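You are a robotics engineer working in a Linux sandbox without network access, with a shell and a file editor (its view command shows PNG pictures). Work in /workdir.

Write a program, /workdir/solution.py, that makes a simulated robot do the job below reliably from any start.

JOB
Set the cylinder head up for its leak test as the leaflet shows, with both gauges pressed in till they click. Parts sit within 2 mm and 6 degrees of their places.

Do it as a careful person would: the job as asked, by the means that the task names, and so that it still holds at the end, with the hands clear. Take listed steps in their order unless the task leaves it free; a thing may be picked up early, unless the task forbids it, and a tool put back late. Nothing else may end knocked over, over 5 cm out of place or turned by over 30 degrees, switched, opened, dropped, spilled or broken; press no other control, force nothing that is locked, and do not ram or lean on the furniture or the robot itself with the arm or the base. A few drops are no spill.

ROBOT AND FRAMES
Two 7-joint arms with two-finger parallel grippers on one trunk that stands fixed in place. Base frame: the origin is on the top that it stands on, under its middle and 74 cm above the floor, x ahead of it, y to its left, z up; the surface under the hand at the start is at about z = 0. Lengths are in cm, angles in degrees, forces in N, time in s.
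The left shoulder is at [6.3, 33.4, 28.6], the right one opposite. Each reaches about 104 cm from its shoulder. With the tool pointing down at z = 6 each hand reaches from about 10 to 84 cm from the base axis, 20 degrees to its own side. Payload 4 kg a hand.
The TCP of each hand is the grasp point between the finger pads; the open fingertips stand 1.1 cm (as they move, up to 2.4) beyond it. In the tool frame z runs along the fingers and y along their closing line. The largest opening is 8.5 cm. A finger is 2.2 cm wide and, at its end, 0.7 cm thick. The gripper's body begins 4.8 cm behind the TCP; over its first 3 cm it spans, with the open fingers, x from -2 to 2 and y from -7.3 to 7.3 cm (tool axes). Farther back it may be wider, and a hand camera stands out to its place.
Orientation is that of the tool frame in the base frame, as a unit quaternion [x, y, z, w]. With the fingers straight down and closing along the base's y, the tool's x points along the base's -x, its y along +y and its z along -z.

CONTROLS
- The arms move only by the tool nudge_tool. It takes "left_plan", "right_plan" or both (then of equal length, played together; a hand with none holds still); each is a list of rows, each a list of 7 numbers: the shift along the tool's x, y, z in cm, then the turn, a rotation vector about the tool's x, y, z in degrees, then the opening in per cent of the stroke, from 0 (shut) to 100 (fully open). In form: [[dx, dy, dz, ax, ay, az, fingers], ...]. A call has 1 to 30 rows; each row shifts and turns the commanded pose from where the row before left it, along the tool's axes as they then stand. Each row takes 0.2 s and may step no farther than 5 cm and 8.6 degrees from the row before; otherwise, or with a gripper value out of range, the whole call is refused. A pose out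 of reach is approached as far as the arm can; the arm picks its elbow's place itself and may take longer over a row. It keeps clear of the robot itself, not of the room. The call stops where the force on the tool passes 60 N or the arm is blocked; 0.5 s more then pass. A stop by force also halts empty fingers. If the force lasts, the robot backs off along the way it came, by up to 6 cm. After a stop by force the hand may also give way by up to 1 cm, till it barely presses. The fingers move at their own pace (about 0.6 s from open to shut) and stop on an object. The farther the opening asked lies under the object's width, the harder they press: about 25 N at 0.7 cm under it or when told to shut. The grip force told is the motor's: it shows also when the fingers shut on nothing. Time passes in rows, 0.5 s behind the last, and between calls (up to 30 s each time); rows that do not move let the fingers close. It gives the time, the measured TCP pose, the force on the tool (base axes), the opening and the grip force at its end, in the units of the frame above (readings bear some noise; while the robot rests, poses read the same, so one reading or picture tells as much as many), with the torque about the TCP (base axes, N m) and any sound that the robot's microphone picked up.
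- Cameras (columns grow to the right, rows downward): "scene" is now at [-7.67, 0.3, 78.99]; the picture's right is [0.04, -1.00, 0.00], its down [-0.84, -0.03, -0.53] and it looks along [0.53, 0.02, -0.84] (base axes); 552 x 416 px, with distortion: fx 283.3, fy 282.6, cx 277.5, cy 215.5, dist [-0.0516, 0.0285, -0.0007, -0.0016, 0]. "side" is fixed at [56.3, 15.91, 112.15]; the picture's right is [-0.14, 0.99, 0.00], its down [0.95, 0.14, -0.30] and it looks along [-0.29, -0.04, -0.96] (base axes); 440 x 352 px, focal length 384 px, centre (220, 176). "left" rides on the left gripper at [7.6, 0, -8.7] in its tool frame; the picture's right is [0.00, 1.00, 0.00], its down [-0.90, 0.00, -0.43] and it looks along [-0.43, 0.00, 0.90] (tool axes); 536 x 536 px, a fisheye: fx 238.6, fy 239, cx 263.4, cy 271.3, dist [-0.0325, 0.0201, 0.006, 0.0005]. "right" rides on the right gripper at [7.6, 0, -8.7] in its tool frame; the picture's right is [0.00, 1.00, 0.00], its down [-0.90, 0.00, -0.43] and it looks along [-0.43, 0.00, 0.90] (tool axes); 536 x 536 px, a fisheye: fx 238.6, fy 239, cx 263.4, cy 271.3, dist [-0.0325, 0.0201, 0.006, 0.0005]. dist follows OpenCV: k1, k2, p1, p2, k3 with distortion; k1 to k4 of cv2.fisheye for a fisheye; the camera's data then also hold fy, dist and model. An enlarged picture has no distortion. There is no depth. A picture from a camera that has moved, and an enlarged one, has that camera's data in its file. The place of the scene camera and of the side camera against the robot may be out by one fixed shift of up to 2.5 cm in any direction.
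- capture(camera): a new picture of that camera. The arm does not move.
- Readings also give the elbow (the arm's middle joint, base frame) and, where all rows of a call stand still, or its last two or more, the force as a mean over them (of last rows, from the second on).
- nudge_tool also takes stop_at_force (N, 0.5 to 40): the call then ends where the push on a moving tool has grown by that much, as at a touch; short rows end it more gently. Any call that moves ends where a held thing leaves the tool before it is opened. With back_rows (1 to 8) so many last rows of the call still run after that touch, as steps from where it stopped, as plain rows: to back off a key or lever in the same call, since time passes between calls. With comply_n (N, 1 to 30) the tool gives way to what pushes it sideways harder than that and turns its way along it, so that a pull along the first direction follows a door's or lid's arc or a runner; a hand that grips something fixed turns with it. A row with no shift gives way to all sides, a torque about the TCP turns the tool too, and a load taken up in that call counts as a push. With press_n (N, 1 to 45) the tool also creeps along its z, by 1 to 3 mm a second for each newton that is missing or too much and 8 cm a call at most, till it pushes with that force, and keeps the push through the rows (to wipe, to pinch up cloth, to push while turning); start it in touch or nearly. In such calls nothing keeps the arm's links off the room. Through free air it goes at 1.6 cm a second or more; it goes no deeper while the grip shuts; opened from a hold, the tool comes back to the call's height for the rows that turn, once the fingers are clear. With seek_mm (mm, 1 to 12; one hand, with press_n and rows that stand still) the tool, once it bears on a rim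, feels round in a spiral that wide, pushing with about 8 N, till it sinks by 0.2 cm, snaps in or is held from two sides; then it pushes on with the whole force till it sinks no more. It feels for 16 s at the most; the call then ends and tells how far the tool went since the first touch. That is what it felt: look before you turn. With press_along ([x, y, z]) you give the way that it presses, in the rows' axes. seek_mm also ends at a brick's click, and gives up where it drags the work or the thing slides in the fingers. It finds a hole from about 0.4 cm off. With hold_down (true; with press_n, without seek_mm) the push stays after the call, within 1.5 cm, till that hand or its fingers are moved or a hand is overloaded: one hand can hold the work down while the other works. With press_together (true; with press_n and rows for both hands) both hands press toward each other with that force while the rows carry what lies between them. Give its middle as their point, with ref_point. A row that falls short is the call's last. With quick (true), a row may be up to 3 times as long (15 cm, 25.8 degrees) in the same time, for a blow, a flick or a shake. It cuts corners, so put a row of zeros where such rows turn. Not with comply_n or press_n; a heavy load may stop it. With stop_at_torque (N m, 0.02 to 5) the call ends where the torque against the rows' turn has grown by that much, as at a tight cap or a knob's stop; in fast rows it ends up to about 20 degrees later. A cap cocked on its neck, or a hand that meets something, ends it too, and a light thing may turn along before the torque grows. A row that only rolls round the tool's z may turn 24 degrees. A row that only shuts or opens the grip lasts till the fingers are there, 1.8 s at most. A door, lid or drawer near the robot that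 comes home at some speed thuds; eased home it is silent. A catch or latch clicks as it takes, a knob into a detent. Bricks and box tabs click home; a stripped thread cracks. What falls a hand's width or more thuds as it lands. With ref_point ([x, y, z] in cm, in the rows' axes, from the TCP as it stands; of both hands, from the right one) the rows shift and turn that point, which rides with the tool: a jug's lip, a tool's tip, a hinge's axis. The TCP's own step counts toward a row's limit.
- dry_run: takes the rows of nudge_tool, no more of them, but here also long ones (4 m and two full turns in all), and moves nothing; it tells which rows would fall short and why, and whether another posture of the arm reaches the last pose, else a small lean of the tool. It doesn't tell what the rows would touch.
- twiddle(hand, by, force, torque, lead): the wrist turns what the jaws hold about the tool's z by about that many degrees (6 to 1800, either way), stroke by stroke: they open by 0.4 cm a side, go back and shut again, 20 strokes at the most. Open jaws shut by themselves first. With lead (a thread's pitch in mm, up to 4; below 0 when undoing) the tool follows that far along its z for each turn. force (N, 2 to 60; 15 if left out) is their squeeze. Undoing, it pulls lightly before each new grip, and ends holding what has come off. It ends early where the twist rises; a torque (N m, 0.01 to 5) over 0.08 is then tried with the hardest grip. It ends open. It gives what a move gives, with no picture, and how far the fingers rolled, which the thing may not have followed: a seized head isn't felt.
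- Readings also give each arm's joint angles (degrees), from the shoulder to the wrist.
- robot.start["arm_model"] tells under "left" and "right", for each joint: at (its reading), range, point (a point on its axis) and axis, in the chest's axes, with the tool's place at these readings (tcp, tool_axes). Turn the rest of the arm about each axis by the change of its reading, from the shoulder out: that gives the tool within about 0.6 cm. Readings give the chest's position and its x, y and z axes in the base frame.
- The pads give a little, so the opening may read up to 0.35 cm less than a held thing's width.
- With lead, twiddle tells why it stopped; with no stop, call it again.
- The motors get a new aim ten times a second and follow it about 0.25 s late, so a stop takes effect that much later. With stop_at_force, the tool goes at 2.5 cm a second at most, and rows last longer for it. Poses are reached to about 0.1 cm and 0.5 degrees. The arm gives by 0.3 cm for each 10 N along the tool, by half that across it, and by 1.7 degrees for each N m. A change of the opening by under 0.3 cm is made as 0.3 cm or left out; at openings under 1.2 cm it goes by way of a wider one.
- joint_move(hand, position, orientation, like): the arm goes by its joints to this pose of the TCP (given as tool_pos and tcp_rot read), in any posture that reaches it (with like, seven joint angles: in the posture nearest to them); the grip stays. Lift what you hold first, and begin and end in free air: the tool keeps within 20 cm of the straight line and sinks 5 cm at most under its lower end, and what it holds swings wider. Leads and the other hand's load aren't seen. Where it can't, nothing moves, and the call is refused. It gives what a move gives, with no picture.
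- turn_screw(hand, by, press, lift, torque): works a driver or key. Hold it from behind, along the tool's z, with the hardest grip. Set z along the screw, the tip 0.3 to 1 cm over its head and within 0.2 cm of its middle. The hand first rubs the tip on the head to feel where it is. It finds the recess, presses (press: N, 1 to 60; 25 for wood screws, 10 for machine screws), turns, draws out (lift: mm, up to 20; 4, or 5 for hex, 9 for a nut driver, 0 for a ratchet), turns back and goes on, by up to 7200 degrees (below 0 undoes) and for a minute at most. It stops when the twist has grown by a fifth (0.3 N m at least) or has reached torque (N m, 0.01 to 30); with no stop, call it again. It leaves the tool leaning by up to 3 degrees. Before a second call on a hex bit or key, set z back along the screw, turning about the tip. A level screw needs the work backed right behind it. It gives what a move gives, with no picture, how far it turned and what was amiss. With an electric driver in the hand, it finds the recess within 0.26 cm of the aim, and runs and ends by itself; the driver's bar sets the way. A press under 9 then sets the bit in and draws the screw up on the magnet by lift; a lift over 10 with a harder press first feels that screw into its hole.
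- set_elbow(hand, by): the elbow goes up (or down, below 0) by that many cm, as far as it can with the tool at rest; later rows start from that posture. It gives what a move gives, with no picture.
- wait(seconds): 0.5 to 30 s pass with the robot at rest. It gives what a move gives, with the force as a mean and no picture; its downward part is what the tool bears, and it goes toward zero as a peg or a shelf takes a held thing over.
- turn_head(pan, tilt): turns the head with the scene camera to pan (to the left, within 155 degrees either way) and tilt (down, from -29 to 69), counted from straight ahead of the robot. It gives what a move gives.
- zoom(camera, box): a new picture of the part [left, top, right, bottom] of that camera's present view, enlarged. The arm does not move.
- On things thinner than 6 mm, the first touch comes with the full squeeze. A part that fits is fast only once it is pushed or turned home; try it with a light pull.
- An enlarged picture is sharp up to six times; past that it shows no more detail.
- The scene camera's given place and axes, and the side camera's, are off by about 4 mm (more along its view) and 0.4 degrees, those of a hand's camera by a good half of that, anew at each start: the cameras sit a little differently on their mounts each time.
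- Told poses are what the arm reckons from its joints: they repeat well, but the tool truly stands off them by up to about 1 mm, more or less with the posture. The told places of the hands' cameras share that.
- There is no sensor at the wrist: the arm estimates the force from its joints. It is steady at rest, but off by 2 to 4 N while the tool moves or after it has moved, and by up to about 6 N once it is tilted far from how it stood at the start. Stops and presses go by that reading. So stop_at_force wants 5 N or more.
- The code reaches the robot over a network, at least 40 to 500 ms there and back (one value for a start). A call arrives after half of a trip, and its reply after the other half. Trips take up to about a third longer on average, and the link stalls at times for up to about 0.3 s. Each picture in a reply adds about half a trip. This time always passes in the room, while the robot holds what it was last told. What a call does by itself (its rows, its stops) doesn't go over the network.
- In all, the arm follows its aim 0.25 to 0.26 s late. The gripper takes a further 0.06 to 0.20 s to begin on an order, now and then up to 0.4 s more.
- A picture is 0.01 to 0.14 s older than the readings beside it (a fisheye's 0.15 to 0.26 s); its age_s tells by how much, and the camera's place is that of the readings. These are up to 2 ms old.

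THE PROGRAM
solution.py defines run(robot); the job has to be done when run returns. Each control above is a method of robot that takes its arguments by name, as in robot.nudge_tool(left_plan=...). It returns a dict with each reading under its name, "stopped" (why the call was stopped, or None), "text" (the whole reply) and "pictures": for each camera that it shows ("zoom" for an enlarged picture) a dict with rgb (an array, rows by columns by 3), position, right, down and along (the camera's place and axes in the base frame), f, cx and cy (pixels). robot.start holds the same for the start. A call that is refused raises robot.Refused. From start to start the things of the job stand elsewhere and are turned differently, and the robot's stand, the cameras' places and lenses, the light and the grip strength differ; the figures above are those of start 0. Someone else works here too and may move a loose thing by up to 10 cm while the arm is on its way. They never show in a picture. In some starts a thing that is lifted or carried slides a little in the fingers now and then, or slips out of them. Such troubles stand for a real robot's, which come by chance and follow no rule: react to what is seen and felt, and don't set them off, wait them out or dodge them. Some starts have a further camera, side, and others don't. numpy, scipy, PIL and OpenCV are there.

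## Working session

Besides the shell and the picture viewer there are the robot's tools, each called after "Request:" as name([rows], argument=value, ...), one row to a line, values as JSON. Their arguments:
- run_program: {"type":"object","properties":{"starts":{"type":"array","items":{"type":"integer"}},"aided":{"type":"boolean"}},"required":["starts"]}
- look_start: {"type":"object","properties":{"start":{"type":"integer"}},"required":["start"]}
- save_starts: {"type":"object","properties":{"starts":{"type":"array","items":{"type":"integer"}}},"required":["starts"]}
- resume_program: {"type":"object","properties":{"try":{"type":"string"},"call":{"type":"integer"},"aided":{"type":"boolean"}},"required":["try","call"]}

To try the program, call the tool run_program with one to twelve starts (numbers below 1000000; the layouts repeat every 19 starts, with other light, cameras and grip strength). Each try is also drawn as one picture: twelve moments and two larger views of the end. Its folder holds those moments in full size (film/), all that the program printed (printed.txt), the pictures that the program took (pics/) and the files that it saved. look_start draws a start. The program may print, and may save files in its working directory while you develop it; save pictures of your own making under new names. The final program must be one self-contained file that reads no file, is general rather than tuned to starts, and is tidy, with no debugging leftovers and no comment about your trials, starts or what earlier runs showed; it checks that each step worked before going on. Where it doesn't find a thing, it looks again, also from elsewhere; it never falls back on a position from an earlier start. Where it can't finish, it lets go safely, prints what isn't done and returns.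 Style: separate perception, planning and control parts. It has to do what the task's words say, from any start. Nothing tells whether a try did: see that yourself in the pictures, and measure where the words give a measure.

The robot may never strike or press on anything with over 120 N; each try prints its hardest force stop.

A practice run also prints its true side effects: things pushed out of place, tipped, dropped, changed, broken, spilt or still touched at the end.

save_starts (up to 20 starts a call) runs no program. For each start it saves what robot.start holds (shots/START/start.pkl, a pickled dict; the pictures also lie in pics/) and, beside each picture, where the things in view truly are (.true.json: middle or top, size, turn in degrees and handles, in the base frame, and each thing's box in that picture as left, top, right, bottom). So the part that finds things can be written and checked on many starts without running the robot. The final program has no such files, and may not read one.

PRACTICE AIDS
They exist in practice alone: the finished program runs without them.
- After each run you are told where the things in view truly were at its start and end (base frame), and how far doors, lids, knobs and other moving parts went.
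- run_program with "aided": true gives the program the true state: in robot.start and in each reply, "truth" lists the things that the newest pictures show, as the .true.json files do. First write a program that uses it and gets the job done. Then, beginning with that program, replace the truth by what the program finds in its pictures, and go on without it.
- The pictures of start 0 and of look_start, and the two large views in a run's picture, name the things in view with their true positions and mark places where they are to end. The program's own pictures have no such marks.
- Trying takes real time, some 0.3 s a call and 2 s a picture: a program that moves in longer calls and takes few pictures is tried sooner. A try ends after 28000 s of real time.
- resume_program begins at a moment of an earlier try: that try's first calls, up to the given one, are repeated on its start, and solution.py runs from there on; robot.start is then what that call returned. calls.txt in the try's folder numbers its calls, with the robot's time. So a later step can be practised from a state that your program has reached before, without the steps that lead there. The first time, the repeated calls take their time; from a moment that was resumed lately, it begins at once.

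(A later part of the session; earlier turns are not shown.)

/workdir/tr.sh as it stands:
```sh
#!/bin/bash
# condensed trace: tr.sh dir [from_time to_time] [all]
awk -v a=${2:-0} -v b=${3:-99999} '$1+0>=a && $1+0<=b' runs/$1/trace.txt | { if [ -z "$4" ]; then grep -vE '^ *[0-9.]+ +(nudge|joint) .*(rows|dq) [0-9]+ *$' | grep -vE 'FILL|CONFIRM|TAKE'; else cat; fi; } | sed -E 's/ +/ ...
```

```bash
cd /workdir; head -1 runs/020_start12/trace.txt; W=250 ./tr.sh 020_start12 300 9999 | grep -vE 'in_hand|in_place' | tail -60;  W=230 ./tr.sh 020_start15 1000 9999 | grep -E 'found|TROUBLE|picks|SURV|PUT|plate'
```

```text
   0.0 cwd /workdir/runs/020_start12
 325.4 picks intake [30.48 26.49 3.38] 69 0 t1.2
 325.4 picks intake [13.68 31.76 0.96] 81 0 t1.7
 325.4 picks intake [30.48 26.49 3.38] 69 18 w0.5 pitch -75 op 2.1 cost 2.5 z[-0.08 0.05 -1.] lift [0.38 -0.24 8.99] t11.5
 344.8 spot v 35l intake 0.86 [30.43 26.58 3.38] d [-0.05 0.08 0.] 0.5
 356.9 PUT_DOWN | call 182 real 262
 369.1 SURVEY left [39. 45. 0.] 13 | call 186 real 267
 395.0 picks intake [13.68 31.76 0.96] 81 0 t1.6
 395.0 picks intake [39.09 44.86 0.96] 81 18 w3.2 pitch -60 op 4.8 cost 2.7 z[0.27 -0.24 -0.93] lift [0. 0. 4.] t8.7
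 409.6 spot v 37l 38l 39l 40l 41l 42l intake 0.84 [39.11 44.87 0.96] d [0.02 0. -0.] 0.5
 420.6 INSERT intake | call 215 real 298
 458.4 picks intake [13.68 31.76 0.96] 81 0 t2.1
 458.4 picks intake [13.68 31.76 0.96] 81 0 t11.8
 458.4 SURVEY right [27.17 -29.38 0.] 24 | call 236 real 339
 502.7 fixture gauge board 0.95 [27.19 -29.06 1.41] t3
 502.7 found v 50r 51r 52r 53r 54r [1] ['t 0.88/1.00 [31.2 -29.3 2.4] 0'] t5
 502.7 found v [2] ['g 0.95/1.00 [20.2 -29.6 2.7] 1', 'g 0.94/1.00 [19.7 -37.1 2.7] 1'] t3
 502.7 found v [2] ['d 0.81/1.00 [20.8 -18.6 1.7] 0', 'd 0.88/1.00 [22.2 -11.5 1.3] 0'] t21
 525.0 picks intake [13.68 31.76 0.96] 81 0 t2.0
 525.0 picks intake [13.68 31.76 0.96] 81 0 t10.9
 538.4 picks intake [13.68 31.76 0.96] 81 0 t4.6
 538.4 picks intake [13.68 31.76 0.96] 81 6 w0.5 pitch -105 op 2.1 cost 4.6 z[-0.34 0.23 -0.91] lift [4.59 0. 6.55] t5.5
 538.4 picks exhaust [20.87 25.89 4.81] 0 18 w2.7 pitch -30 op 4.3 cost 3.1 z[-0.25 0.44 -0.86] lift [0. 0. 6.] t12.6
 565.1 spot v 55r exhaust 0.90 [20.84 25.95 4.81] d [-0.03 0.06 0.] 0.1
 575.8 PUT_DOWN | call 292 real 451
 586.7 joint r [35.83 -3.18 22.23] F [-1. 1. -0.] op 0.0 dq 88 stopped (right hand): the held thing left the tool; the commanded pose is now the measured one thud 
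 586.7 !! TROUBLE the right arm was stopped (right hand): the held thing left the tool; the commanded pose is now the measured one
 586.7 !! TROUBLE the exhaust slipped out
 586.7 SURVEY right [35.83 -3.18 0.] 16 | call 294 real 458
 621.5 found v 57r 58r 59r 60r 61r [0, 1] ['e 0.90/0.60 [30.3 -5. 1.4] 91', 'e 0.64/0.16 [30.3 7.9 3.6] 93'] t24
 647.9 picks intake [13.68 31.76 0.96] 81 0 t1.0
 647.9 picks intake [13.68 31.76 0.96] 81 0 t4.9
 658.2 picks intake [13.68 31.76 0.96] 81 0 t1.2
 658.2 picks intake [13.68 31.76 0.96] 81 6 w0.5 pitch -105 op 2.1 cost 4.9 z[-0.34 0.23 -0.91] lift [4.59 0. 6.55] t10.5
 676.0 spot v 62r intake 0.74 [13.69 31.81 0.96] d [0.01 0.05 0.] 0.7
 684.1 !! TROUBLE the intake was not gripped
 684.1 SURVEY right [13.69 31.81 0.] 16 | call 348 real 542
 723.2 picks intake [13.61 31.84 0.96] 81 0 t2.3
 723.2 picks intake [13.61 31.84 0.96] 81 0 t13.4
 723.2 picks intake [13.61 31.84 0.96] 81 0 t2.7
 723.2 picks intake [13.61 31.84 0.96] 81 5 w0.5 pitch -105 op 1.1 cost 6.2 z[-0.34 0.23 -0.91] lift [4.59 0. 6.55] t17.1
 748.2 spot v 63r 64r 65r 66r 67r 68r intake 0.77 [13.65 31.86 0.96] d [0.04 0.02 -0.] 0.4
 759.7 PUT_DOWN | call 399 real 626
 759.7 !! TROUBLE the right arm finds no free way
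 759.7 PUT_DOWN | call 399 real 626
 759.7 !! TROUBLE the right arm finds no free way
 759.7 PUT_DOWN | call 399 real 627
 759.7 !! TROUBLE the right arm finds no free way
 759.7 DEV STOP
1034.3 picks dowel [28.66 -11.29 0.58] 90 0 t4.8
1034.3 picks dowel [28.66 -11.29 0.58] 90 18 w1.2 pitch 75 op 2.8 cost 6.7 z[-0. 0.26 -0.97] lift [0. 0. 12.] t33.6
1086.8 PUT_DOWN | call 605 real 857
1100.8 SURVEY right [51. -21.18 0.] 13 | call 610 real 866
1129.2 picks dowel [50.94 -21.05 1.3] 0 18 w1.2 pitch -0 op 2.8 cost 1.3 z[0. -0. -1.] lift [0. 0. 4.] t4.8
1175.9 picks test plate [42.92 -27.99 2.4] 6 6 w2.0 pitch -0 op 3.6 cost 1.1 z[-0.11 0. -0.99] lift [0. 0. 4.] t0.7
1185.3 spot v 142r test plate 0.89 [42.92 -27.92 2.4] d [0.01 0.06 -0.01] 0.1
1195.2 INSERT test plate | call 674 real 935
1202.7 !! TROUBLE the right arm was stopped (right hand): the held thing left the tool; the commanded pose is now the measured one
1202.7 !! TROUBLE the test plate slipped out
1202.7 SURVEY right [49.61 -29.36 0.] 16 | call 675 real 940
1232.7 found v 144r 145r 146r 147r 148r [1] ['t 0.92/1.00 [52.3 -32.4 1.8] 4'] t3
1232.7 picks test plate [52.32 -32.36 1.77] 4 6 w2.0 pitch -0 op 3.6 cost 1.3 z[-0.06 0. -1.] lift [0. 0. 4.] t0.7
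1246.2 spot v 149r test plate 0.90 [52.29 -32.36 1.78] d [-0.03 -0. 0.] 0.1
1256.0 INSERT test plate | call 724 real 985
1326.1 in_place v 156r 157l test plate 0.66 [-0.06 0.07 0.12] lean 0.3 | reg 0.76 [0.06 -0.07 0.] 0.84 [0.03 0.01 -0.]
1326.1 picks gauge [24.89 -35.24 2.7] 1 18 w4.2 pitch -15 op 5.8 cost 1.4 z[-0.24 0.08 -0.97] lift [0. 0. 4.] t3.7
1379.0 picks gauge [24.87 -44.22 2.1] 90 18 w4.2 pitch 45 op 5.8 cost 2.3 z[0.35 0.61 -0.71] lift [0. 0. 4.] t5.2
```

```bash
cd /workdir; ls; wc -l src/*.py; cat build.sh mkdev.sh
```

```text
__pycache__
build.sh
data.py
dev.py
devhook.py
kin0.py
lib.py
memlog.sh
mkdev.sh
mont.py
pics
runs
rv.py
shots
showlog.py
solution.py
src
start0
sub.py
summ.py
tmp
tr.sh
    18 src/00_head.py
   204 src/10_geometry.py
   199 src/20_models.py
   278 src/30_vision.py
   272 src/40_finding.py
   211 src/50_arms.py
   255 src/60_grips.py
   106 src/70_robot.py
   219 src/80_scout.py
   368 src/85_job.py
  2130 total
#!/bin/bash
cd /workdir; cat src/[0-8]*.py > lib.py; python3 -c "import lib"
#!/bin/bash
# solution.py = library + logging hooks (+ an optional experiment file)
cd /workdir; ./build.sh
{ cat lib.py; cat <<'X'

_run=run
def run(robot):
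    import sys; sys.path.insert(0,'/workdir'); import devhook; devhook.install(globals(),robot)
    try: return globals().get('experiment',_run)(robot)
    except devhook.Stop: print('DEV STOP')
X
[ -n "$1" ] && cat $1; } > solution.py
```

```bash
cd /workdir; cat src/85_job.py
```

```text
# =============================================================================
# Control: handling the parts
# =============================================================================

POKES = np.vstack([np.zeros((2, 3)), turn(Z, [0, 180, 60, 240, 120, 300]) @ X])     # the ways in which a hole is felt for


class Worker:
    """Takes parts and puts them down, with one hand at a time."""

    def __init__(self, body, scout):
        self.body, self.scout = body, scout
        self.hand, self.part, self.grip = HANDS[0], None, None       # the hand at work, what it holds and how
        self.failed = []                                              # tool poses at which a grip went wrong

    @property
    def tool(self):
        return self.body.tool(self.hand)

    def load(self):
        """Points on the held part, in the tool's frame."""
        return carry(inverse(self.grip.tool), skin_of(self.part.shape)) if self.part else np.zeros((0, 3))

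    def space(self, *without):
        return self.scout.space(self.hand, without, self.load())

    def check_grip(self):
        if self.part and self.body.opening(self.hand) < 0.1:
            part, self.part = self.part, None
            raise Trouble(f"the {part.shape.name} slipped out", self.tool[:3, 3])

    def slide(self, *legs, force=TOUCH):
        arrived = self.body.slide(self.hand, *legs, force=force)
        self.check_grip()
        return arrived

    def lift(self, way):
        """Moves away by a shift, also against some drag."""
        goal = shifted(self.tool, way)
        return self.slide((goal, 1.0), force=12) or self.slide((goal, 0.5), force=15)

    def swing(self, options):
        """Goes to the first of these (pose, posture) to which there is a free path; gives its number."""
        self.scout.parked.pop(self.hand, None)
        for number, (tool, posture) in enumerate(options):
            if self.body.swing(self.hand, self.space(), tool, posture):
                self.check_grip()
                return number
        raise Trouble(f"the {self.hand} arm finds no free way")

    def come_clear(self):
        """Brings the hand out into free air."""
        self.check_grip()
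        for _ in range(4):
            if self.space().gaps(self.tool) < 1.2:
                self.lift(3 * (Z if self.part else unit(Z - 2 * self.tool[:3, 2])))

    def release(self):
        """Lets go, and draws the fingers away; gives the part."""
        part, self.part = self.part, None
        self.body.set_opening(self.hand, release_width(self.grip))
        self.lift(5 * Z if self.grip.firm and part.shape is not GAUGE else -5 * self.tool[:3, 2])
        return part

    def take(self, hand, picks):
        """Takes a part by the first of these picks that the arm can get to."""
        body, scout, self.hand = self.body, self.scout, hand
        body.set_opening(hand, max(pick.opening for pick in picks[:4]))
        pick = picks[self.swing([(pick.standoff, pick.posture) for pick in picks[:4]])]
        part, name = pick.part, pick.part.shape.name
        doubted = self.failures(part)
        self.failed.append(pick.tool)
        body.set_opening(hand, pick.opening)
        body.rest(hand)
        seen = spot(body.view(hand, carry(part.pose, skin_of(part.shape)), margin=1.5), part, scout.others(part))
        if seen.score < 0.5 and not doubted:
            raise Trouble(f"the {name} is not where it was", part.middle)
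        move = seen.pose @ inverse(part.pose) if seen.score >= 0.5 else pose()
        tool, part.pose = move @ pick.tool, move @ part.pose
        legs = [(move @ pick.standoff, 1.0), (tool @ pose(-LAST_BIT * Z), 1.0), (tool, 0.25)]
        if self.slide(*legs):
            body.set_opening(hand, 0)
        if not max(pick.grip.width - 0.4, 0.1) < body.opening(hand) < pick.grip.width + 0.3:
            if part.shape in TWIN and pick.grip.firm and abs(body.opening(hand) - 2 * TWIN[part.shape].radius) < 0.15:
                part.shape, part.margin = TWIN[part.shape], 1.0
            body.set_opening(hand, max(pick.opening, body.opening(hand) + 0.4))
            self.slide((legs[0][0], 1.0), force=15)
            raise Trouble(f"the {name} was not gripped", part.middle)
        self.part, self.grip = part, pick.grip
        scout.things.remove(part)
        if not self.lift(pick.lift):
            raise Trouble(f"the {name} is caught", part.middle)
        body.rest(hand)
        seen = self.held([body.view(hand, carry(self.tool, self.load()), margin=1.5)], self.tool)
        if seen.score > SURE and self.has_slid(inverse(seen.pose) @ self.tool):
            self.grip = replace(self.grip, tool=inverse(seen.pose) @ self.tool)
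        self.failed.pop()

    def failures(self, part):
        return sum(clearance(tool[:3, 3], part.solids()) < 3 for tool in self.failed)

    def held(self, views, tool):
        """The held part as these views show it."""
        pads = tool @ pose((fingertip(self.grip.width) - 0.6) * Z)
        return in_hand(views, self.part.shape, tool @ inverse(self.grip.tool), pads)

    def has_slid(self, hold):
        """Whether the part lies much differently in the hand than it did."""
        shape = self.part.shape
        marks = skin_of(shape, 5.0) if shape is PLATE else np.array([0 * Z, shape.length * Z])
        return norm(carry(inverse(hold), marks) - carry(inverse(self.grip.tool), marks)).max() > 0.9

    def measure(self, place):
        """Finds the held part against its place.  Gives what sets the told poses right, and whether it has slid."""
        base, shape = self.scout.one(place.base), self.part.shape
        expected = Thing(shape, self.tool @ inverse(self.grip.tool))
        mouth = self.scout.home(place)[:3, 3] + place.clear * Z
        points = np.vstack([carry(expected.pose, skin_of(shape)), circle(mouth, 4.5)])
        screens = [solid.grown(0.2) for solid in expected.solids(opaque=True)]
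        views = self.scout.both_views(self.hand, base, points[points[:, 2] > DECK - 0.5], screens)
        self.check_grip()
        for view in views:
            view.robot += screens_of([base])
        tool = views[0].camera @ inverse(self.body.mount[self.hand])
        seen = self.held(views, tool)
        if seen.score < 0.3:
            raise Trouble(f"the {shape.name} does not show in the hand")
        hold = inverse(seen.pose) @ tool
        slid, self.grip = self.has_slid(hold), replace(self.grip, tool=hold)
        return self.tool @ inverse(tool), slid

    def line_up(self, place, put=None):
        """Brings the held part just over its place.  Gives the plan, and the tool's pose at which the part is home."""
        for _ in range(6):
            if put is None:
                puts = plan_insertions(self.space(), place, self.scout.home(place), self.grip)
                put = puts[self.swing([(put.hover, put.posture) for put in puts])]
                self.scout.park(other(self.hand), watching=True)
            told, slid = self.measure(place)
            goal = told @ put.home @ self.grip.tool
            over = shifted(goal, (place.clear + 0.7) * Z)
            length, turned = gap(self.tool, over)
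            if slid:
                self.lift(HOVER * Z * (length < HOVER) + 0.1 * Z)
                put = None
            elif length < 0.6 and turned < 2:
                return put, goal
            else:
                self.slide((shifted(over, max(self.tool[2, 3] - over[2, 3] - 1.5, 0) * Z), 1.0), (over, 0.5))
        raise Trouble(f"the {place.shape.name} cannot be lined up")

    def insert(self, place):
        """Puts the held part into its place and lets go of it there."""
        put = None
        for way in POKES:
            put, goal = self.line_up(place, put)
            goal = shifted(goal, place.play * way)
            legs = ((place.clear + 0.5, 0.3), (place.entry + 0.3, 0.4), (max(place.entry - 0.8, put.short), 0.12), (put.short, 0.4))
            self.slide(*[(shifted(goal, height * Z), step) for height, step in legs], force=place.feel)
            inside = self.tool[2, 3] - goal[2, 3] < max(place.entry - 1.2, place.entry / 2, put.short + 0.4)
            if inside and not self.has_given_way(place):
                if not put.short:
                    self.push(goal, place.push)
                return self.release()
            self.lift(goal[:3, 3] + (place.clear + 0.7) * Z - self.tool[:3, 3])
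        raise Trouble(f"the {place.shape.name} does not go in")

    def has_given_way(self, place):
        """Whether the held part plainly shows to have moved in the fingers instead of going into its hole."""
        if place.shape is DOWEL or (self.tool @ self.body.mount[self.hand])[2, 3] < DECK + 7:
            return False
        expected = Thing(place.shape, self.tool @ inverse(self.grip.tool))
        points, top = carry(self.tool, self.load()), place.shape.solids[-1].high[2] * Z
        self.body.rest(self.hand)
        view = self.body.view(self.hand, points[points[:, 2] > DECK - 0.5], margin=2.0)
        view.robot += screens_of([self.scout.one(place.base)])
        seen = self.held([view], self.tool)
        risen = (carry(seen.pose, top) - carry(expected.pose, top))[2]
        return seen.score > SURE and (risen > 0.7 or angle(seen.axis, expected.axis) > 15)

    def push(self, goal, force):
        """Pushes down with a force; the arm gives a little for each newton."""
        self.slide((shifted(goal, -(0.4 + 0.035 * force) * Z), 0.12), force=force)

    def press(self, place, force):
        """Presses a part that stands in its place home with the shut fingers."""
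        shape, part = place.shape, self.scout.placed[place]
        top = shape.solids[-1].high[2] + fingertip(0)
        fingers = Grip(pose(top * Z, turn(Y, 180)), -1.0)
        self.body.set_opening(self.hand, 0)
        puts = plan_puts(self.space(part), shape, fingers, part.pose[None], 1.0, 0.0, 10)
        goal = puts[self.swing([(put.hover, put.posture) for put in puts])].home @ fingers.tool
        self.slide((shifted(goal, 0.4 * Z), 0.4))
        self.push(pose(goal[:3, 3] + (self.scout.home(place) - part.pose)[2, 3] * Z, goal[:3, :3]), force)
        self.lift(5 * Z)

    def set_downs(self, space, part, grip, drop=0.9):
        side = hand_for(part.shape)
        return plan_set_downs(space, part, grip, [self.scout.one(BOARDS[hand]) for hand in (side, other(side))], drop)

    def put_down(self):
        """Lays the held part on a free spot of the bench; gives that spot."""
        puts = [put for drop in (0.9, 4.0) for put in self.set_downs(self.space(), self.part, self.grip, drop)]
        put = puts[self.swing([(put.hover, put.posture) for put in puts])]
        goal = shifted(put.home @ self.grip.tool, (put.short + 0.05) * Z)
        self.slide((shifted(goal, 1.2 * Z), 0.5), (goal, 0.2), force=6)
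        part = self.release()
        part.pose = put.home
        self.scout.things.append(part)
        return part.middle


# =============================================================================
# Control: the job
# =============================================================================

class Job:
    """Fills the places in the leaflet's order, and works around what goes wrong."""

    MOVES, PATIENCE = 16, 7000      # the most moves for one place, and the most seconds for the whole job

    def __init__(self, robot):
        self.body = Body(robot)
        self.scout = Scout(self.body)
        self.worker = Worker(self.body, self.scout)
        self.done, self.doubt, self.unchecked, self.clicks = [], None, None, 0

    def picks(self, hand, part, place=None, ignoring=(), from_under=False):
        """Ways for a hand to take a part so that it can go to that place, or with no place to a free spot."""
        scout, worker = self.scout, self.worker
        scout.first_look(hand)
        scout.make_room(hand, part.middle)
        space = scout.space(hand, [part, *ignoring])
        if place:
            usable = [grip for grip in grips_of(part.shape) if grip.firm]
            puts = functools.partial(plan_insertions, space, place, scout.home(place))
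        else:
            usable, puts = grips_of(part.shape), functools.partial(worker.set_downs, space, part)
        yielding = [thing for thing in scout.loose() if from_under and hole_of(thing, scout.things) is None]
        overhangs = solids_of(thing for thing in scout.others(part, *ignoring, *yielding) if thing.shape not in HOLES)
        return plan_picks(space, part, usable, overhangs, puts, worker.failed)

    def clearing_picks(self, hand, part):
        """Ways to take a loose part that is in the way of a grip on this one, if need be one that is only near."""
        near = [thing for thing in self.scout.loose() if thing is not part and distance_between(thing, part) < 12]
        for pick in self.picks(hand, part, None, near)[:1] if near else ():
            points = carry(pick.tool @ pose(-np.outer((0, 3, 6), Z)), hand_points(pick.opening, 0.8))
            for thing in sorted(near, key=lambda thing: clearance(points, thing.solids(), 12).min()):
                picks = self.picks(hand, thing)
                if picks:
                    return picks
        return []

    def moves(self, place, parts):
        """The kinds of move towards a place, the plainest first, as (hand, what plans the picks, whether direct).

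        A part that cannot go there as it lies is first set aside, or else a part that is in its way; at the worst
        it is drawn out from under that.
        """
        hands, plan = (hand_for(place.shape), other(hand_for(place.shape))), functools.partial
        return ([[(hand, plan(self.picks, hand, part, goal), goal) for part in parts]
                 for hand in hands for goal in (place, None)]
                + [[(hand, plan(planner, hand, part), None) for part in parts]
                   for planner in (self.clearing_picks, plan(self.picks, from_under=True)) for hand in hands])

    def choose(self, place):
        """The hand, its picks and whether they lead straight to the place; what has failed twice comes last."""
        scout, worker = self.scout, self.worker
        parts = sorted(scout.loose(place.shape), key=lambda part: (worker.failures(part), -part.middle[2]))
        free = [part for part in parts if not burdens(part, scout.loose(), scout.things)]
        if not free:
            parts = burdens(parts[0], scout.loose(), scout.things) + parts
        moves = self.moves(place, free or parts)
        skip = worker.failures((free or parts)[0]) // 2 % len(moves)
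        for kind in moves[skip:] + moves[:skip]:
            for hand, plan, goal in kind:
                picks = plan() if free or not goal else []
                if picks:
                    return hand, picks, bool(goal)
        raise Trouble(f"no {place.shape.name} can be gripped", parts[0].middle)

    def tidy_up(self):
        """After a setback: frees the hand, and looks at what has come of it."""
        worker, scout = self.worker, self.scout
        worker.come_clear()
        if worker.part:
            scout.survey(worker.hand, worker.put_down() * (1, 1, 0), 13)
        if self.unchecked:
            self.confirm(self.unchecked)
        if self.doubt is not None:
            where, self.doubt = self.doubt, None
            scout.look_around(worker.hand, where)

    def confirm(self, place):
        """Looks whether a part has come home, presses it there if need be, and notes the place as done."""
        scout, worker, home = self.scout, self.worker, self.scout.home(place)
        ways = [(0.15, 0.1, -1), (-0.1, -0.2, -1), (0.1, -0.15, -1), (-0.2, 0.1, -1)]
        part = scout.placed[place]
        for attempt, way in enumerate(ways):
            seen = scout.inspect(worker.hand, place, way)
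            if seen is None:
                continue
            clicked = place.shape is not GAUGE or self.body.clicks > self.clicks or attempt > 1
            if seen.pose[2, 3] < home[2, 3] + (0.3 if attempt else 0.18) and clicked:
                part.pose, self.unchecked = home, None
                self.done.append(place)
                return True
            part.pose = shifted(home, (seen.pose - home)[2, 3] * Z)
            worker.press(place, place.push + 4 * attempt)
        scout.things.remove(scout.placed.pop(place))
        self.unchecked = None
        self.doubt = home[:3, 3] * (1, 1, 0) + DECK * Z
        return False

    def fill(self, place):
        """One move towards filling a place."""
        scout, worker, side = self.scout, self.worker, hand_for(place.shape)
        if not scout.things:
            scout.find_fixtures()
        for hand in reversed(HANDS):
            if hand not in scout.calibrated:
                scout.calibrate(hand)
        self.tidy_up()
        if place in self.done:
            return
        scout.first_look(side)
        if not scout.search(place.shape):
            raise Trouble(f"no {place.shape.name} was found")
        hand, picks, direct = self.choose(place)
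        worker.take(hand, picks)
        if direct:
            self.clicks = self.body.clicks
            part = worker.insert(place)
            part.pose = scout.home(place)
            scout.things.append(part)
            scout.placed[place], self.unchecked = part, place
            self.confirm(place)

    def run(self):
        for place in PLACES:
            for _ in range(self.MOVES):
                if place in self.done or self.body.readings["time"] > self.PATIENCE:
                    break
                try:
                    self.fill(place)
                except Trouble as trouble:
                    print("Setback:", trouble)
                    self.doubt = self.doubt if trouble.where is None else trouble.where
            if place not in self.done:
                break
        self.finish()

    def finish(self):
        """Lets go of what is still held, takes the hands clear and tells what is not done."""
        self.doubt = self.unchecked = None
        try:
            self.tidy_up()
            for hand in HANDS:
                self.scout.park(hand)
        except Trouble as trouble:
            print("Setback:", trouble)
        undone = [place.shape.name for place in PLACES if place not in self.done]
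        print("Not done: " + ", ".join(undone) if undone else "The head is set up for its leak test.")


def run(robot):
    Job(robot).run()
```

```bash
cd /workdir; cat src/00_head.py src/50_arms.py src/60_grips.py
```

```text
"""Sets the cylinder head up for its leak test.

The leaflet's order is kept: four intake valves, four exhaust valves, two
dowels, the test plate, two gauges.  Each part is found in the hand cameras'
pictures by fitting its outline, gripped, measured again in the hand against
its place, put in with a guarded move and checked in a last picture.

Lengths are in cm, angles in degrees, forces in N.  A pose is a 4 x 4 matrix.
The file has four parts: geometry and models, perception, planning, control.
"""
import copy
import functools
from dataclasses import dataclass, field, replace

import cv2
import numpy as np
from scipy.spatial.transform import Rotation


# =============================================================================
# Planning: arm postures and free paths
# =============================================================================

HANDS = ("left", "right")
FREE_AIR = 1.8                      # the least gap that a move by the joints keeps
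MAST = cylinder(4.5, 0, 85, pose((0, 0, 0), turn(Y, -4)))
TABLE = Box((-200, -200, -50), (200, 200, 0))
UNKNOWN_ROOM = [Box((-200, -200, -50), (-20, 200, 200)), Box((-200, -200, 88), (200, 200, 200))]


def other(hand):
    return HANDS[hand == "left"]


@functools.lru_cache(None)
def hand_points(opening, step=0.4):
    """Points on the hand's surface, closer together on the fingers than on the body."""
    fingers = [solid.skin(step * (1 if i % 4 < 2 else 2)) for i, solid in enumerate(finger_solids(opening))]
    return np.vstack(fingers + [solid.skin(max(3 * step, 2.0)) for solid in HAND_BODY])


@functools.lru_cache(None)
def skin_of(shape, step=0.6):
    return np.vstack([solid.skin(step) for solid in shape.solids])


def euler_zyz(rotation):
    """Both sets of z-y-z angles of a stack of rotations."""
    first = np.stack([np.arctan2(rotation[..., 1, 2], rotation[..., 0, 2]),
                      np.arccos(np.clip(rotation[..., 2, 2], -1, 1)),
                      np.arctan2(rotation[..., 2, 1], -rotation[..., 2, 0])], -1)
    return first, first * (1, -1, 1) + (np.pi, 0, np.pi)


class Arm:
    """One arm's kinematics, and its links as balls along the lines between its joints."""

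    SWIVELS = np.radians(np.arange(-105, 106, 15))
    LINKS = ((1, 3, 5.8), (3, 5, 5.0), (5, 6, 4.4))     # from joint, to joint, radius

    def __init__(self, start, hand):
        model, chest = start["arm_model"][hand], pose(start["chest position"], np.transpose(start["chest axes"]))
        points = carry(chest, np.vstack([model["point"], model["tcp"]]))
        axes = unit(np.vstack([model["axis"], model["tool_axes"]])) @ chest[:3, :3].T
        for i, reading in enumerate(model["at"]):
            back = turn(axes[i], -reading)
            points[i + 1:] = (points[i + 1:] - points[i]) @ back.T + points[i]
            axes[i + 1:] = axes[i + 1:] @ back.T
        self.points, self.axes, self.tool_axes = points, axes[:7], axes[7:].T
        self.low, self.high = np.transpose(model["range"])
        self.low[1] = -50                       # the arm is not to reach over backwards
        self.shoulder = np.array([*points[0, :2], points[1, 2]])
        self.lengths = np.diff(points[[1, 3, 5, 7], 2])
        self.column = cylinder(4.9, 0, self.shoulder[2] + 4, pose(self.shoulder * (1, 1, 0)))

    def chain(self, postures):
        """The joints' places and the tool's pose for each of a stack of postures."""
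        postures = np.atleast_2d(postures)
        rotation, places = np.eye(3), [np.tile(self.points[0], (len(postures), 1))]
        for i in range(7):
            rotation = rotation @ turn(self.axes[i], postures[:, i])
            places.append(places[-1] + rotation @ (self.points[i + 1] - self.points[i]))
        return np.stack(places, 1), pose(places[-1], rotation @ self.tool_axes)

    def reaches(self, tools):
        span = norm(tools[..., :3, 3] - self.lengths[2] * tools[..., :3, 2] - self.shoulder)
        return (span > 26.0) & (span < 71.5)

    def postures(self, tools):
        """The postures (K x N x 7) that pass through N nearby tool poses inside the joints' ranges."""
        if not self.reaches(tools).all():
            return np.zeros((0, len(tools), 7))
        upper, fore, last = self.lengths
        to_wrist = tools[:, :3, 3] - last * tools[:, :3, 2] - self.shoulder
        span, way = norm(to_wrist)[:, None], unit(to_wrist)
        bend = np.arccos((span ** 2 - upper ** 2 - fore ** 2) / (2 * upper * fore))
        along = (upper ** 2 - fore ** 2 + span ** 2) / (2 * span)
        up, swivel = unit(Z - way[:, 2:] * way), self.SWIVELS[:, None, None]
        out = np.cos(swivel) * up + np.sin(swivel) * np.cross(way, up)
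        elbow = along * way + np.sqrt(upper ** 2 - along ** 2) * out
        upper_axes = frame(elbow, to_wrist - elbow)
        wrist = np.swapaxes(upper_axes @ turn(Y, np.degrees(bend[:, 0])), -1, -2) @ tools[:, :3, :3] @ self.tool_axes.T
        bend = np.broadcast_to(bend, elbow.shape[:2] + (1,))
        angles = np.vstack([np.concatenate([a, bend, b], -1) for a in euler_zyz(upper_axes) for b in euler_zyz(wrist)])
        angles = (np.degrees(angles) * np.sign(self.axes.sum(1)) + 180) % 360 - 180
        inside = (self.room(angles) > (9, 6, 9, 1, 9, 5, 9)).all((1, 2))
        return angles[inside & (np.abs(np.diff(angles, axis=1)) < 50).all((1, 2))]

    def room(self, postures):
        return np.minimum(postures - self.low, self.high - postures)

    def exact(self, posture, tool):
        """The posture near a rough one that puts the tool just at a pose."""
        for _ in range(6):
            tools = self.chain(np.vstack([posture, posture + 0.01 * np.eye(7)]))[1]
            error = np.hstack([tools[:, :3, 3] - tool[:3, 3], 0.3 * rotvec(tools[:, :3, :3] @ tool[:3, :3].T)])
            slope = (error[1:] - error[0]).T / 0.01
            posture = posture - slope.T @ np.linalg.solve(slope @ slope.T + 1e-4 * np.eye(6), error[0])
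        return posture

    def link_gaps(self, postures, solids):
        """The gap between the links and the nearest solid in each posture."""
        joints, share = self.chain(postures)[0], np.linspace(0, 1, 9)[:, None, None]
        gaps = [clearance(joints[:, a] + share * (joints[:, b] - joints[:, a]), solids, 14).min(0) - radius
                for a, b, radius in self.LINKS]
        own = clearance(joints[:, 5:7], [self.column], 14).min(1) - 5.2
        return np.min(gaps + [own, (clearance(joints[:, [3, 5]], solids, 14) - (7, 5.6)).min(1)], 0)

    def solids(self, posture, opening):
        joints, tools = self.chain(posture)
        links = [cylinder(radius + 1.0, -5, norm(joints[0, b] - joints[0, a]) + 5,
                          pose(joints[0, a], frame(joints[0, b] - joints[0, a]))) for a, b, radius in self.LINKS]
        return links + [self.column] + [solid.grown(1.5).at(tools[0]) for solid in HAND_BODY + finger_solids(opening)]


class Space:
    """Where one arm may go, with the points of its hand and of what that holds."""

    def __init__(self, arm, posture, solids, points):
        self.arm, self.posture, self.solids, self.points = arm, np.array(posture), solids, points

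    def gaps(self, tools, points=None, enough=4.0):
        points = self.points if points is None else points
        return clearance(carry(tools, points), self.solids + [self.arm.column], enough).min(-1)

    def best_postures(self, tools, since=None):
        """The clear postures through these tool poses, the handiest first, with their costs."""
        postures = self.arm.postures(np.array(tools))
        if not len(postures):
            return postures, np.zeros(0)
        flat = postures.reshape(-1, 7)
        gaps = self.arm.link_gaps(flat, self.solids).reshape(len(postures), -1).min(1)
        elbows = self.arm.chain(postures[:, 0])[0][:, 3, 2]
        travel = np.abs(postures[:, 0] - (self.posture if since is None else since))
        cramp = np.maximum(np.array([30, 20, 30, 8, 30, 20, 30]) - self.arm.room(postures).min(1), 0).sum(1)
        twist = np.maximum(np.abs(postures[:, 0, [0, 2, 4]]) - 70, 0).sum(1)
        costs = (0.015 * twist + 0.004 * travel.max(1) + 0.001 * travel.sum(1) + 0.03 * cramp + 0.2 * np.maximum(5 - gaps, 0)
                 + 0.03 * np.maximum(62 - elbows, 0) + 0.003 * np.abs(np.diff(postures, axis=1)).sum((1, 2)))
        order = [i for i in np.argsort(costs) if gaps[i] > 1.0]
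        return postures[order], costs[order]

    def margins(self, postures):
        tools = self.arm.chain(postures)[1]
        return np.minimum(self.gaps(tools), self.arm.link_gaps(postures, self.solids) + 1.0)

    def is_free(self, start, end):
        """Whether the straight way by the joints keeps clear, the more so the farther from its ends."""
        travel, ends = np.abs(end - start).max(), self.margins(np.array([start, end]))
        share = spread(0, 1, 2.5 / max(travel, 2.5))[:, None]
        postures = start + share * (end - start)
        least = np.minimum(ends - 0.2 * np.abs(ends) - 0.05, FREE_AIR)
        wanted = np.minimum((least + 0.03 * travel * np.hstack([share, 1 - share])).min(1), 3.0)
        return all((self.margins(postures[i::4]) > wanted[i::4]).all() for i in (2, 0, 1, 3) if len(postures) > i)

    def path(self, goal):
        """Postures that lead to a goal by straight, free ways; None where none is found."""
        if self.margins(goal[None])[0] < 0.25:
            return None
        if self.is_free(self.posture, goal):
            return self.straightened([self.posture, goal])
        random, trees = np.random.default_rng(0), [[[self.posture]], [[goal]]]
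        for attempt in range(300):
            via = self.posture + random.uniform(-0.1, 1.1) * (goal - self.posture)
            via = np.clip(via + random.normal(size=7) * (12 + attempt / 5), self.arm.low + 10, self.arm.high - 10)
            if self.margins(via[None])[0] < 3:
                continue
            ways = []
            for tree in trees:
                nearest = sorted(tree, key=lambda way: len(way) * 30 + np.abs(way[-1] - via).max())[:3]
                way = next((way + [via] for way in nearest if self.is_free(way[-1], via)), None)
                if way:
                    tree.append(way)
                    ways.append(way)
            if len(ways) == 2:
                return self.straightened(ways[0] + ways[1][-2::-1])
        return None

    def straightened(self, way):
        """The way's later postures, with more between where the tool would swing wide or dip."""
        result = []
        for start, end in zip(way, way[1:]):
            share = np.linspace(0, 1, 13)[:, None]
            places = self.arm.chain(start + share * (end - start))[1][:, :3, 3]
            wide = norm(places - places[0] - share * (places[-1] - places[0])).max() > 15
            if wide or places[:, 2].min() < places[[0, -1], 2].min() - 3.5:
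                result += self.straightened([start, (start + end) / 2, end])
            else:
                result.append(end)
        return result


def look_poses(space, mount, target, way, distance, roll=None):
    """Tool poses and postures from which the camera sees a target along about that way, the best first."""
    found = []
    for lean, further in ((0, 0), (10, 0), (0, 6), (20, 3), (30, 8)):
        for about in np.arange(0, 360, 60 if lean else 360):
            along = frame(way) @ turn(Z, about) @ turn(X, lean) @ Z
            rolls = np.arange(0, 360, 30.0)
            rotations = frame(along, -X) @ turn(Z, rolls)
            tools = pose(target - (distance + further) * along - rotations @ mount[:3, 3], rotations)
            for tool, turned, free in zip(tools, rolls, space.gaps(tools) > 3):
                off = 0 if roll is None else abs((turned - roll + 180) % 360 - 180)
                postures, costs = space.best_postures([tool]) if free and off < 50 else ([], [])
                if len(costs):
                    found.append((costs[0] + 0.02 * off, tool, postures[0, 0]))
        if len(found) > 1:
            break
    return [entry[1:] for entry in sorted(found, key=lambda entry: entry[0])]



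# =============================================================================
# Planning: where each part belongs, and how to take it and put it down
# =============================================================================

@dataclass(eq=False)
class Place:
    """Where a part belongs; heights count up from where it is home."""
    shape: object
    base: object            # the shape that it sits on
    home: np.ndarray        # its pose in that shape's frame
    clear: float            # the height at which it is clear of the base
    entry: float            # the height at which it meets its hole
    short: float            # the height from which it may be let go
    play: float             # how far off the middle its hole still catches it
    feel: float             # the force on the way in that counts as being blocked
    push: float             # the force that it is pushed home with


PLACES = ([Place(shape, HEAD, pose((x, y, 1.6)), 9.0, GUIDE - 1.6, 4.2, 0.3, 8, 8) for shape in SEATS for x, y in SEATS[shape]]
          + [Place(DOWEL, HEAD, pose((x, y, DECK - 1.0)), 1.0, 1.0, 0.3, 0.15, 14, 16) for x, y in DOWEL_HOLES]
          + [Place(PLATE, HEAD, pose(DECK * Z), 1.6, 1.6, 0.0, 0.15, 12, 16)]
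          + [Place(GAUGE, PLATE, pose((x, y, BOSS_TOP - 1.4)), 1.4, 1.4, 0.0, 0.2, 14, 30) for x, y in BOSSES])

HOVER = 3.0                 # how far over a place the straight moves begin
LAST_BIT = 2.5              # how far the hand goes along its fingers on its way to a part


@dataclass(eq=False)
class Grip:
    """A way to hold a shape: the tool's pose in the shape's frame, and the width between the pads."""
    tool: np.ndarray
    width: float
    cost: float = 0.0
    firm: bool = True       # fit to put the part in its place; the others only serve to set it aside


def grips(shape, low, high, width, heights, pitches, bites, cost=0.0, firm=True):
    """Grips across the part of a shape between two heights, leaning by each pitch from its axis."""
    line_ = np.linspace(low * Z, high * Z, 27)
    others = [solid for solid in shape.solids if solid.high[1] > width / 2 + 0.1]
    for height, pitch, bite, side in grid(heights, pitches, bites, (0, -0.5, 0.5)):
        tool = pose(height * Z, turn(Y, 180 + pitch)) @ pose((side, 0, bite - fingertip(width)))
        x, _, z = carry(inverse(tool), line_).T
        inside = np.minimum(PAD_HALF - np.abs(x), fingertip(width) - z)
        touch = np.mean(inside > 0.1) * (high - low)
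        way_in = tool @ pose(-np.outer((0, 0.5, 1, 2, 3), Z))
        free = min(clearance(carry(way_in, hand_points(width + 0.6)), others).min(),
                   clearance(carry(tool, hand_points(width)), others).min())
        if free > 0.25 and inside.max() > 0.22 and touch > min(0.8, 0.9 * (high - low)):
            blind = max(0, 35 - abs(pitch - 45)) if shape in SEATS and firm else 0
            yield Grip(tool, width, cost + 0.008 * abs(pitch) + 0.04 * blind + 0.2 * abs(side)
                       + max(0, 0.8 - inside.max()), firm)


def pinches(shape, bite, sides):
    """Grips from the side on the two end faces of a turned shape's widest section."""
    radius, low, high = shape.sections[-1]
    for way, side, spin in grid((1, -1), either_way(sides), (0, 7.5)):
        place = (radius - bite + fingertip(high - low), side, (low + high) / 2)
        tool = pose(rotation=turn(Z, spin)) @ pose(place, frame(-X, way * Y))
        yield Grip(tool, high - low, 2.3 + 0.6 * side ** 2, firm=False)


def either_way(values):
    return sorted({sign * value for value in values for sign in (1, -1)}, key=abs)


@functools.lru_cache(None)
def grips_of(shape):
    steep, flat = either_way(range(0, 76, 15)), either_way(range(45, 136, 15))
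    if shape is PLATE:
        return list(grips(shape, 1.5, 4.5, 2.0, [3.4], either_way((0, 15, 30)), [1.2]))
    if shape is GAUGE:
        return [*grips(shape, 2.6, 4.4, 4.16, [3.6], steep, (0.5, 0.9)), *pinches(shape, 1.1, (0, 0.7)),
                *grips(shape, 2.6, 4.4, 4.16, [3.4], either_way((90, 120, 135, 150)), [0.7], firm=False)]
    if shape is DOWEL:
        return [*grips(shape, 0.13, 2.47, 1.16, (1.7, 2.1), steep + [-85, 85], (0.1, 0.22, 0.35)),
                *pinches(shape, 0.9, (0, 0.5, 0.85))]
    return [*grips(shape, 8.5, 8.8, 2 * shape.radius, [8.65], steep, (0.5, 0.9)),
            *grips(shape, 0.5, 7.3, 0.53, (6.6, 5.5, 4.4, 3.5, 2.6, 1.5), flat, [0.4], firm=False),
            *pinches(shape, 0.5, (0, 0.6, 1.0, 1.35))]


def spins(shape):
    """The turns that leave a shape as it is."""
    turns = pose(rotation=turn(Z, (0, 180) if shape is PLATE else np.arange(0, 360, 15)))
    return np.vstack([turns, turns @ pose(shape.length * Z, turn(X, 180))]) if shape is DOWEL else turns


def levelled(shape, where):
    """The same pose of a turned shape, with its y level."""
    return where if shape is PLATE else pose(where[:3, 3], frame(where[:3, 2], Z + 0.001 * X))


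def release_width(grip):
    return grip.width + (1.0 if grip.firm else 1.6)


@dataclass
class Put:
    """The part's pose when home, the height over that at which it is let go, and where the way in begins."""
    home: np.ndarray
    short: float
    hover: np.ndarray
    posture: np.ndarray
    cost: float


def plan_puts(space, shape, grip, homes, clear, most_short, lean=93):
    """Ways to put a held part down at one of some poses with the tool leaning by no more than that, the best first."""
    homes = (homes[:, None] @ spins(shape)).reshape(-1, 4, 4)
    tools = homes @ grip.tool
    keep = (angle(tools[:, :3, 2], -Z) < lean) & (np.abs(tools[:, 2, 1]) < 0.4) & space.arm.reaches(tools)
    homes, tools, points = homes[keep], tools[keep], hand_points(release_width(grip), 0.8)
    shorts = np.full(len(tools), np.inf)
    for short in spread(0, most_short, 0.3):
        unsolved = np.flatnonzero(np.isinf(shorts))
        if len(unsolved):
            shorts[unsolved[space.gaps(shifted(tools[unsolved], short * Z), points, 1.0) > 0.25]] = short
    found = []
    for home, tool, short in zip(homes, tools, shorts):
        way = [shifted(tool, (clear + HOVER) * Z), shifted(tool, min(short, most_short) * Z)]
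        postures, costs = space.best_postures(way) if np.isfinite(short) else ([], [])
        if len(costs) and space.gaps(way[0], points) > 1.5:
            room = space.gaps(way[1], hand_points(0, 0.8)[-200:], 3.0)
            found.append(Put(home, short, way[0], postures[0, 0],
                             costs[0] + 0.5 * short / (most_short + 0.1) + 0.2 * (3 - room)))
    return sorted(found, key=lambda put: put.cost)[:5]


def plan_insertions(space, place, home, grip):
    return plan_puts(space, place.shape, grip, home[None], place.clear, place.short) if grip.firm else []


def free_spots(space, part, boards):
    """Spots on the bench around the boards that have room for a part; first the handy ones near the first board."""
    spots = grid(spread(21, 60, 3), spread(-60, 60, 3), [0])
    spots = spots[np.min([norm(spots - board.middle) for board in boards], 0) < 21]
    room = clearance(spots + Z, [solid for solid in space.solids if solid is not TABLE] + [space.arm.column], 11)
    span = norm((spots - space.arm.shoulder)[:, :2])
    order = np.argsort(0.1 * norm(spots - part.middle) + 5 * (norm(spots - boards[0].middle) > 21)
                       + np.abs(span - np.clip(span, 36, 68)) - room)
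    return spots[order[room[order] > part.shape.length / 2 + 2]]


def plan_set_downs(space, part, grip, boards, drop):
    """Ways to set a part aside from no higher than `drop`.

    The plate goes back to where it was.  Gauges and dowels are stood up if that can be done; a dowel may be let go
    leaning a little, as it rights itself.
    """
    shape = part.shape
    if shape is PLATE:
        return plan_puts(space, shape, grip, part.pose[None], 1.0, drop)
    bearings, spots = pose(rotation=turn(Z, np.arange(0, 360, 45))), free_spots(space, part, boards)[:12:3]
    standing, leaning = (pose()[None], drop / 3, 93, 0), (bearings @ pose(0.06 * Z, turn(Y, 8)), drop / 3, 93, 0)
    lying = bearings @ lying_pose(shape), drop, 53 + 10 * drop, 6 * (shape is DOWEL)
    upright = {DOWEL: [standing, leaning], GAUGE: [standing]}.get(shape, []) if grip.firm else []
    for resting, most_short, lean, cost in upright + [lying]:
        for site in spots:
            puts = plan_puts(space, shape, grip, pose(site) @ resting, 1.5, most_short, lean)
            if puts:
                return [replace(put, cost=put.cost + cost) for put in puts]
    return []


@dataclass
class Pick:
    """How to take a part: the tool's pose at it, the opening on the way in and the way out."""
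    part: Thing
    grip: Grip
    tool: np.ndarray
    opening: float
    standoff: np.ndarray
    lift: np.ndarray
    posture: np.ndarray
    cost: float


def distance_between(a, b):
    return clearance(carry(a.pose, skin_of(a.shape, 0.3)), b.solids(), 20).min()


def burdens(part, loose, things):
    """The loose parts that lie on this one."""
    def lies_on(thing):
        skin = carry(thing.pose, skin_of(thing.shape, 0.3))
        gaps = clearance(skin, part.solids())
        return gaps.min() < 0.3 and clearance(skin[gaps.argmin()] + 0.5 * Z, part.solids()) > gaps.min() + 0.3

    return [thing for thing in loose if thing is not part and hole_of(thing, things) is None and lies_on(thing)]


def holds(space, part, grips_, failed):
    """The grips on a part for which the hand has room, as (cost, grip, tool, opening), the best first."""
    found = []
    for grip in grips_:
        tools = levelled(part.shape, part.pose) @ spins(part.shape) @ grip.tool
        tools = tools[(tools[:, 2, 2] < -0.35) & (np.abs(tools[:, 2, 1]) < 0.6) & space.arm.reaches(tools)]
        shut = space.gaps(tools, hand_points(grip.width), 1.0)
        tools, shut = tools[shut > 0.08], shut[shut > 0.08]
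        for play in (0.8, 0.3):
            points = hand_points(grip.width + 2 * play)
            gaps = np.min([shut] + [space.gaps(tools @ pose(-back * Z), points, 1.0) for back in (0, 1.5, 3.5)], 0)
            costs = (grip.cost + 1.5 * (0.8 - np.minimum(gaps, 0.8)) + 0.3 / (gaps + 0.2) + (0.8 - play)
                     + 0.5 * (1 + tools[:, 2, 2]) + np.abs(tools[:, 2, 1])
                     + sum(2 * np.exp(-norm((tools - tool)[:, :3].reshape(-1, 12)) ** 2) for tool in failed))
            found += [(cost, grip, tool, grip.width + 2 * play) for cost, tool in zip(costs[gaps > 0.08], tools[gaps > 0.08])]
            tools, shut = tools[gaps < 0.6], shut[gaps < 0.6]
    return sorted(found, key=lambda entry: entry[0])


def way_in(space, tool, opening):
    """The nearest pose in free air from which the hand can go on to a part, the last bit along its fingers."""
    for way in unit([-Z, *(0.5 * turn(Z, np.arange(0, 360, 60)) @ X - Z)]):
        tools = tool @ pose(np.outer(np.arange(0.5, 12), way) - LAST_BIT * Z)
        gaps = space.gaps(tools, hand_points(opening, 0.8), 2.0)
        free = 3 + np.flatnonzero(gaps[3:] > 1.6)
        if len(free) and gaps[:free[0]].min() > 0.1:
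            return tools[free[0]]
    return None


def way_out(space, part, tool, width, overhangs):
    """The shortest straight lift that takes a held part into free air past the solids that may overhang it."""
    skin = carry(inverse(tool) @ part.pose, skin_of(part.shape))
    upright = part.axis[2] > 0.99
    for way in [Z] if upright else unit([Z, Z - tool[:3, 2], *(Z + 0.7 * turn(Z, np.arange(0, 360, 45)) @ X)]):
        lengths = np.arange(0, 16.1, 1.0)
        tools = shifted(tool, np.outer(lengths, way))
        fingers = space.gaps(tools, hand_points(width, 0.8), 3.0)
        rub = clearance(carry(tools, skin), overhangs, 1.0).min(1)
        free = np.flatnonzero((np.minimum(fingers, space.gaps(tools, skin, 3.0)) > 2.4) & (lengths > 3))
        if len(free) and fingers[:free[0]].min() > 0.05 and rub[:free[0]].min() > min(rub[0], 0.1) - 0.15:
            return lengths[free[0]] * way
    return None


def plan_picks(space, part, grips_, overhangs, puts, failed, enough=6):
    """Ways to take a part, the best first; `puts` gives the ways to put it down from a grip."""
    found, put_cost = [], functools.lru_cache(None)(lambda grip: min([put.cost for put in puts(grip)] + [np.inf]))
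    for cost, grip, tool, opening in holds(space, part, grips_, failed):
        if len(found) >= enough and cost > found[0].cost - 1.0 or len(found) >= 3 * enough:
            break
        standoff = way_in(space, tool, opening) if len(space.best_postures([tool])[1]) else None
        if standoff is None:
            continue
        lift = way_out(space, part, tool, grip.width, overhangs) if np.isfinite(put_cost(grip)) else None
        postures, costs = ([], []) if lift is None else space.best_postures([standoff, tool, shifted(tool, lift)])
        if len(costs):
            found.append(Pick(part, grip, tool, opening, standoff, lift, postures[0, 0], cost + costs[0] + put_cost(grip)))
            found.sort(key=lambda pick: pick.cost)
    return found
```

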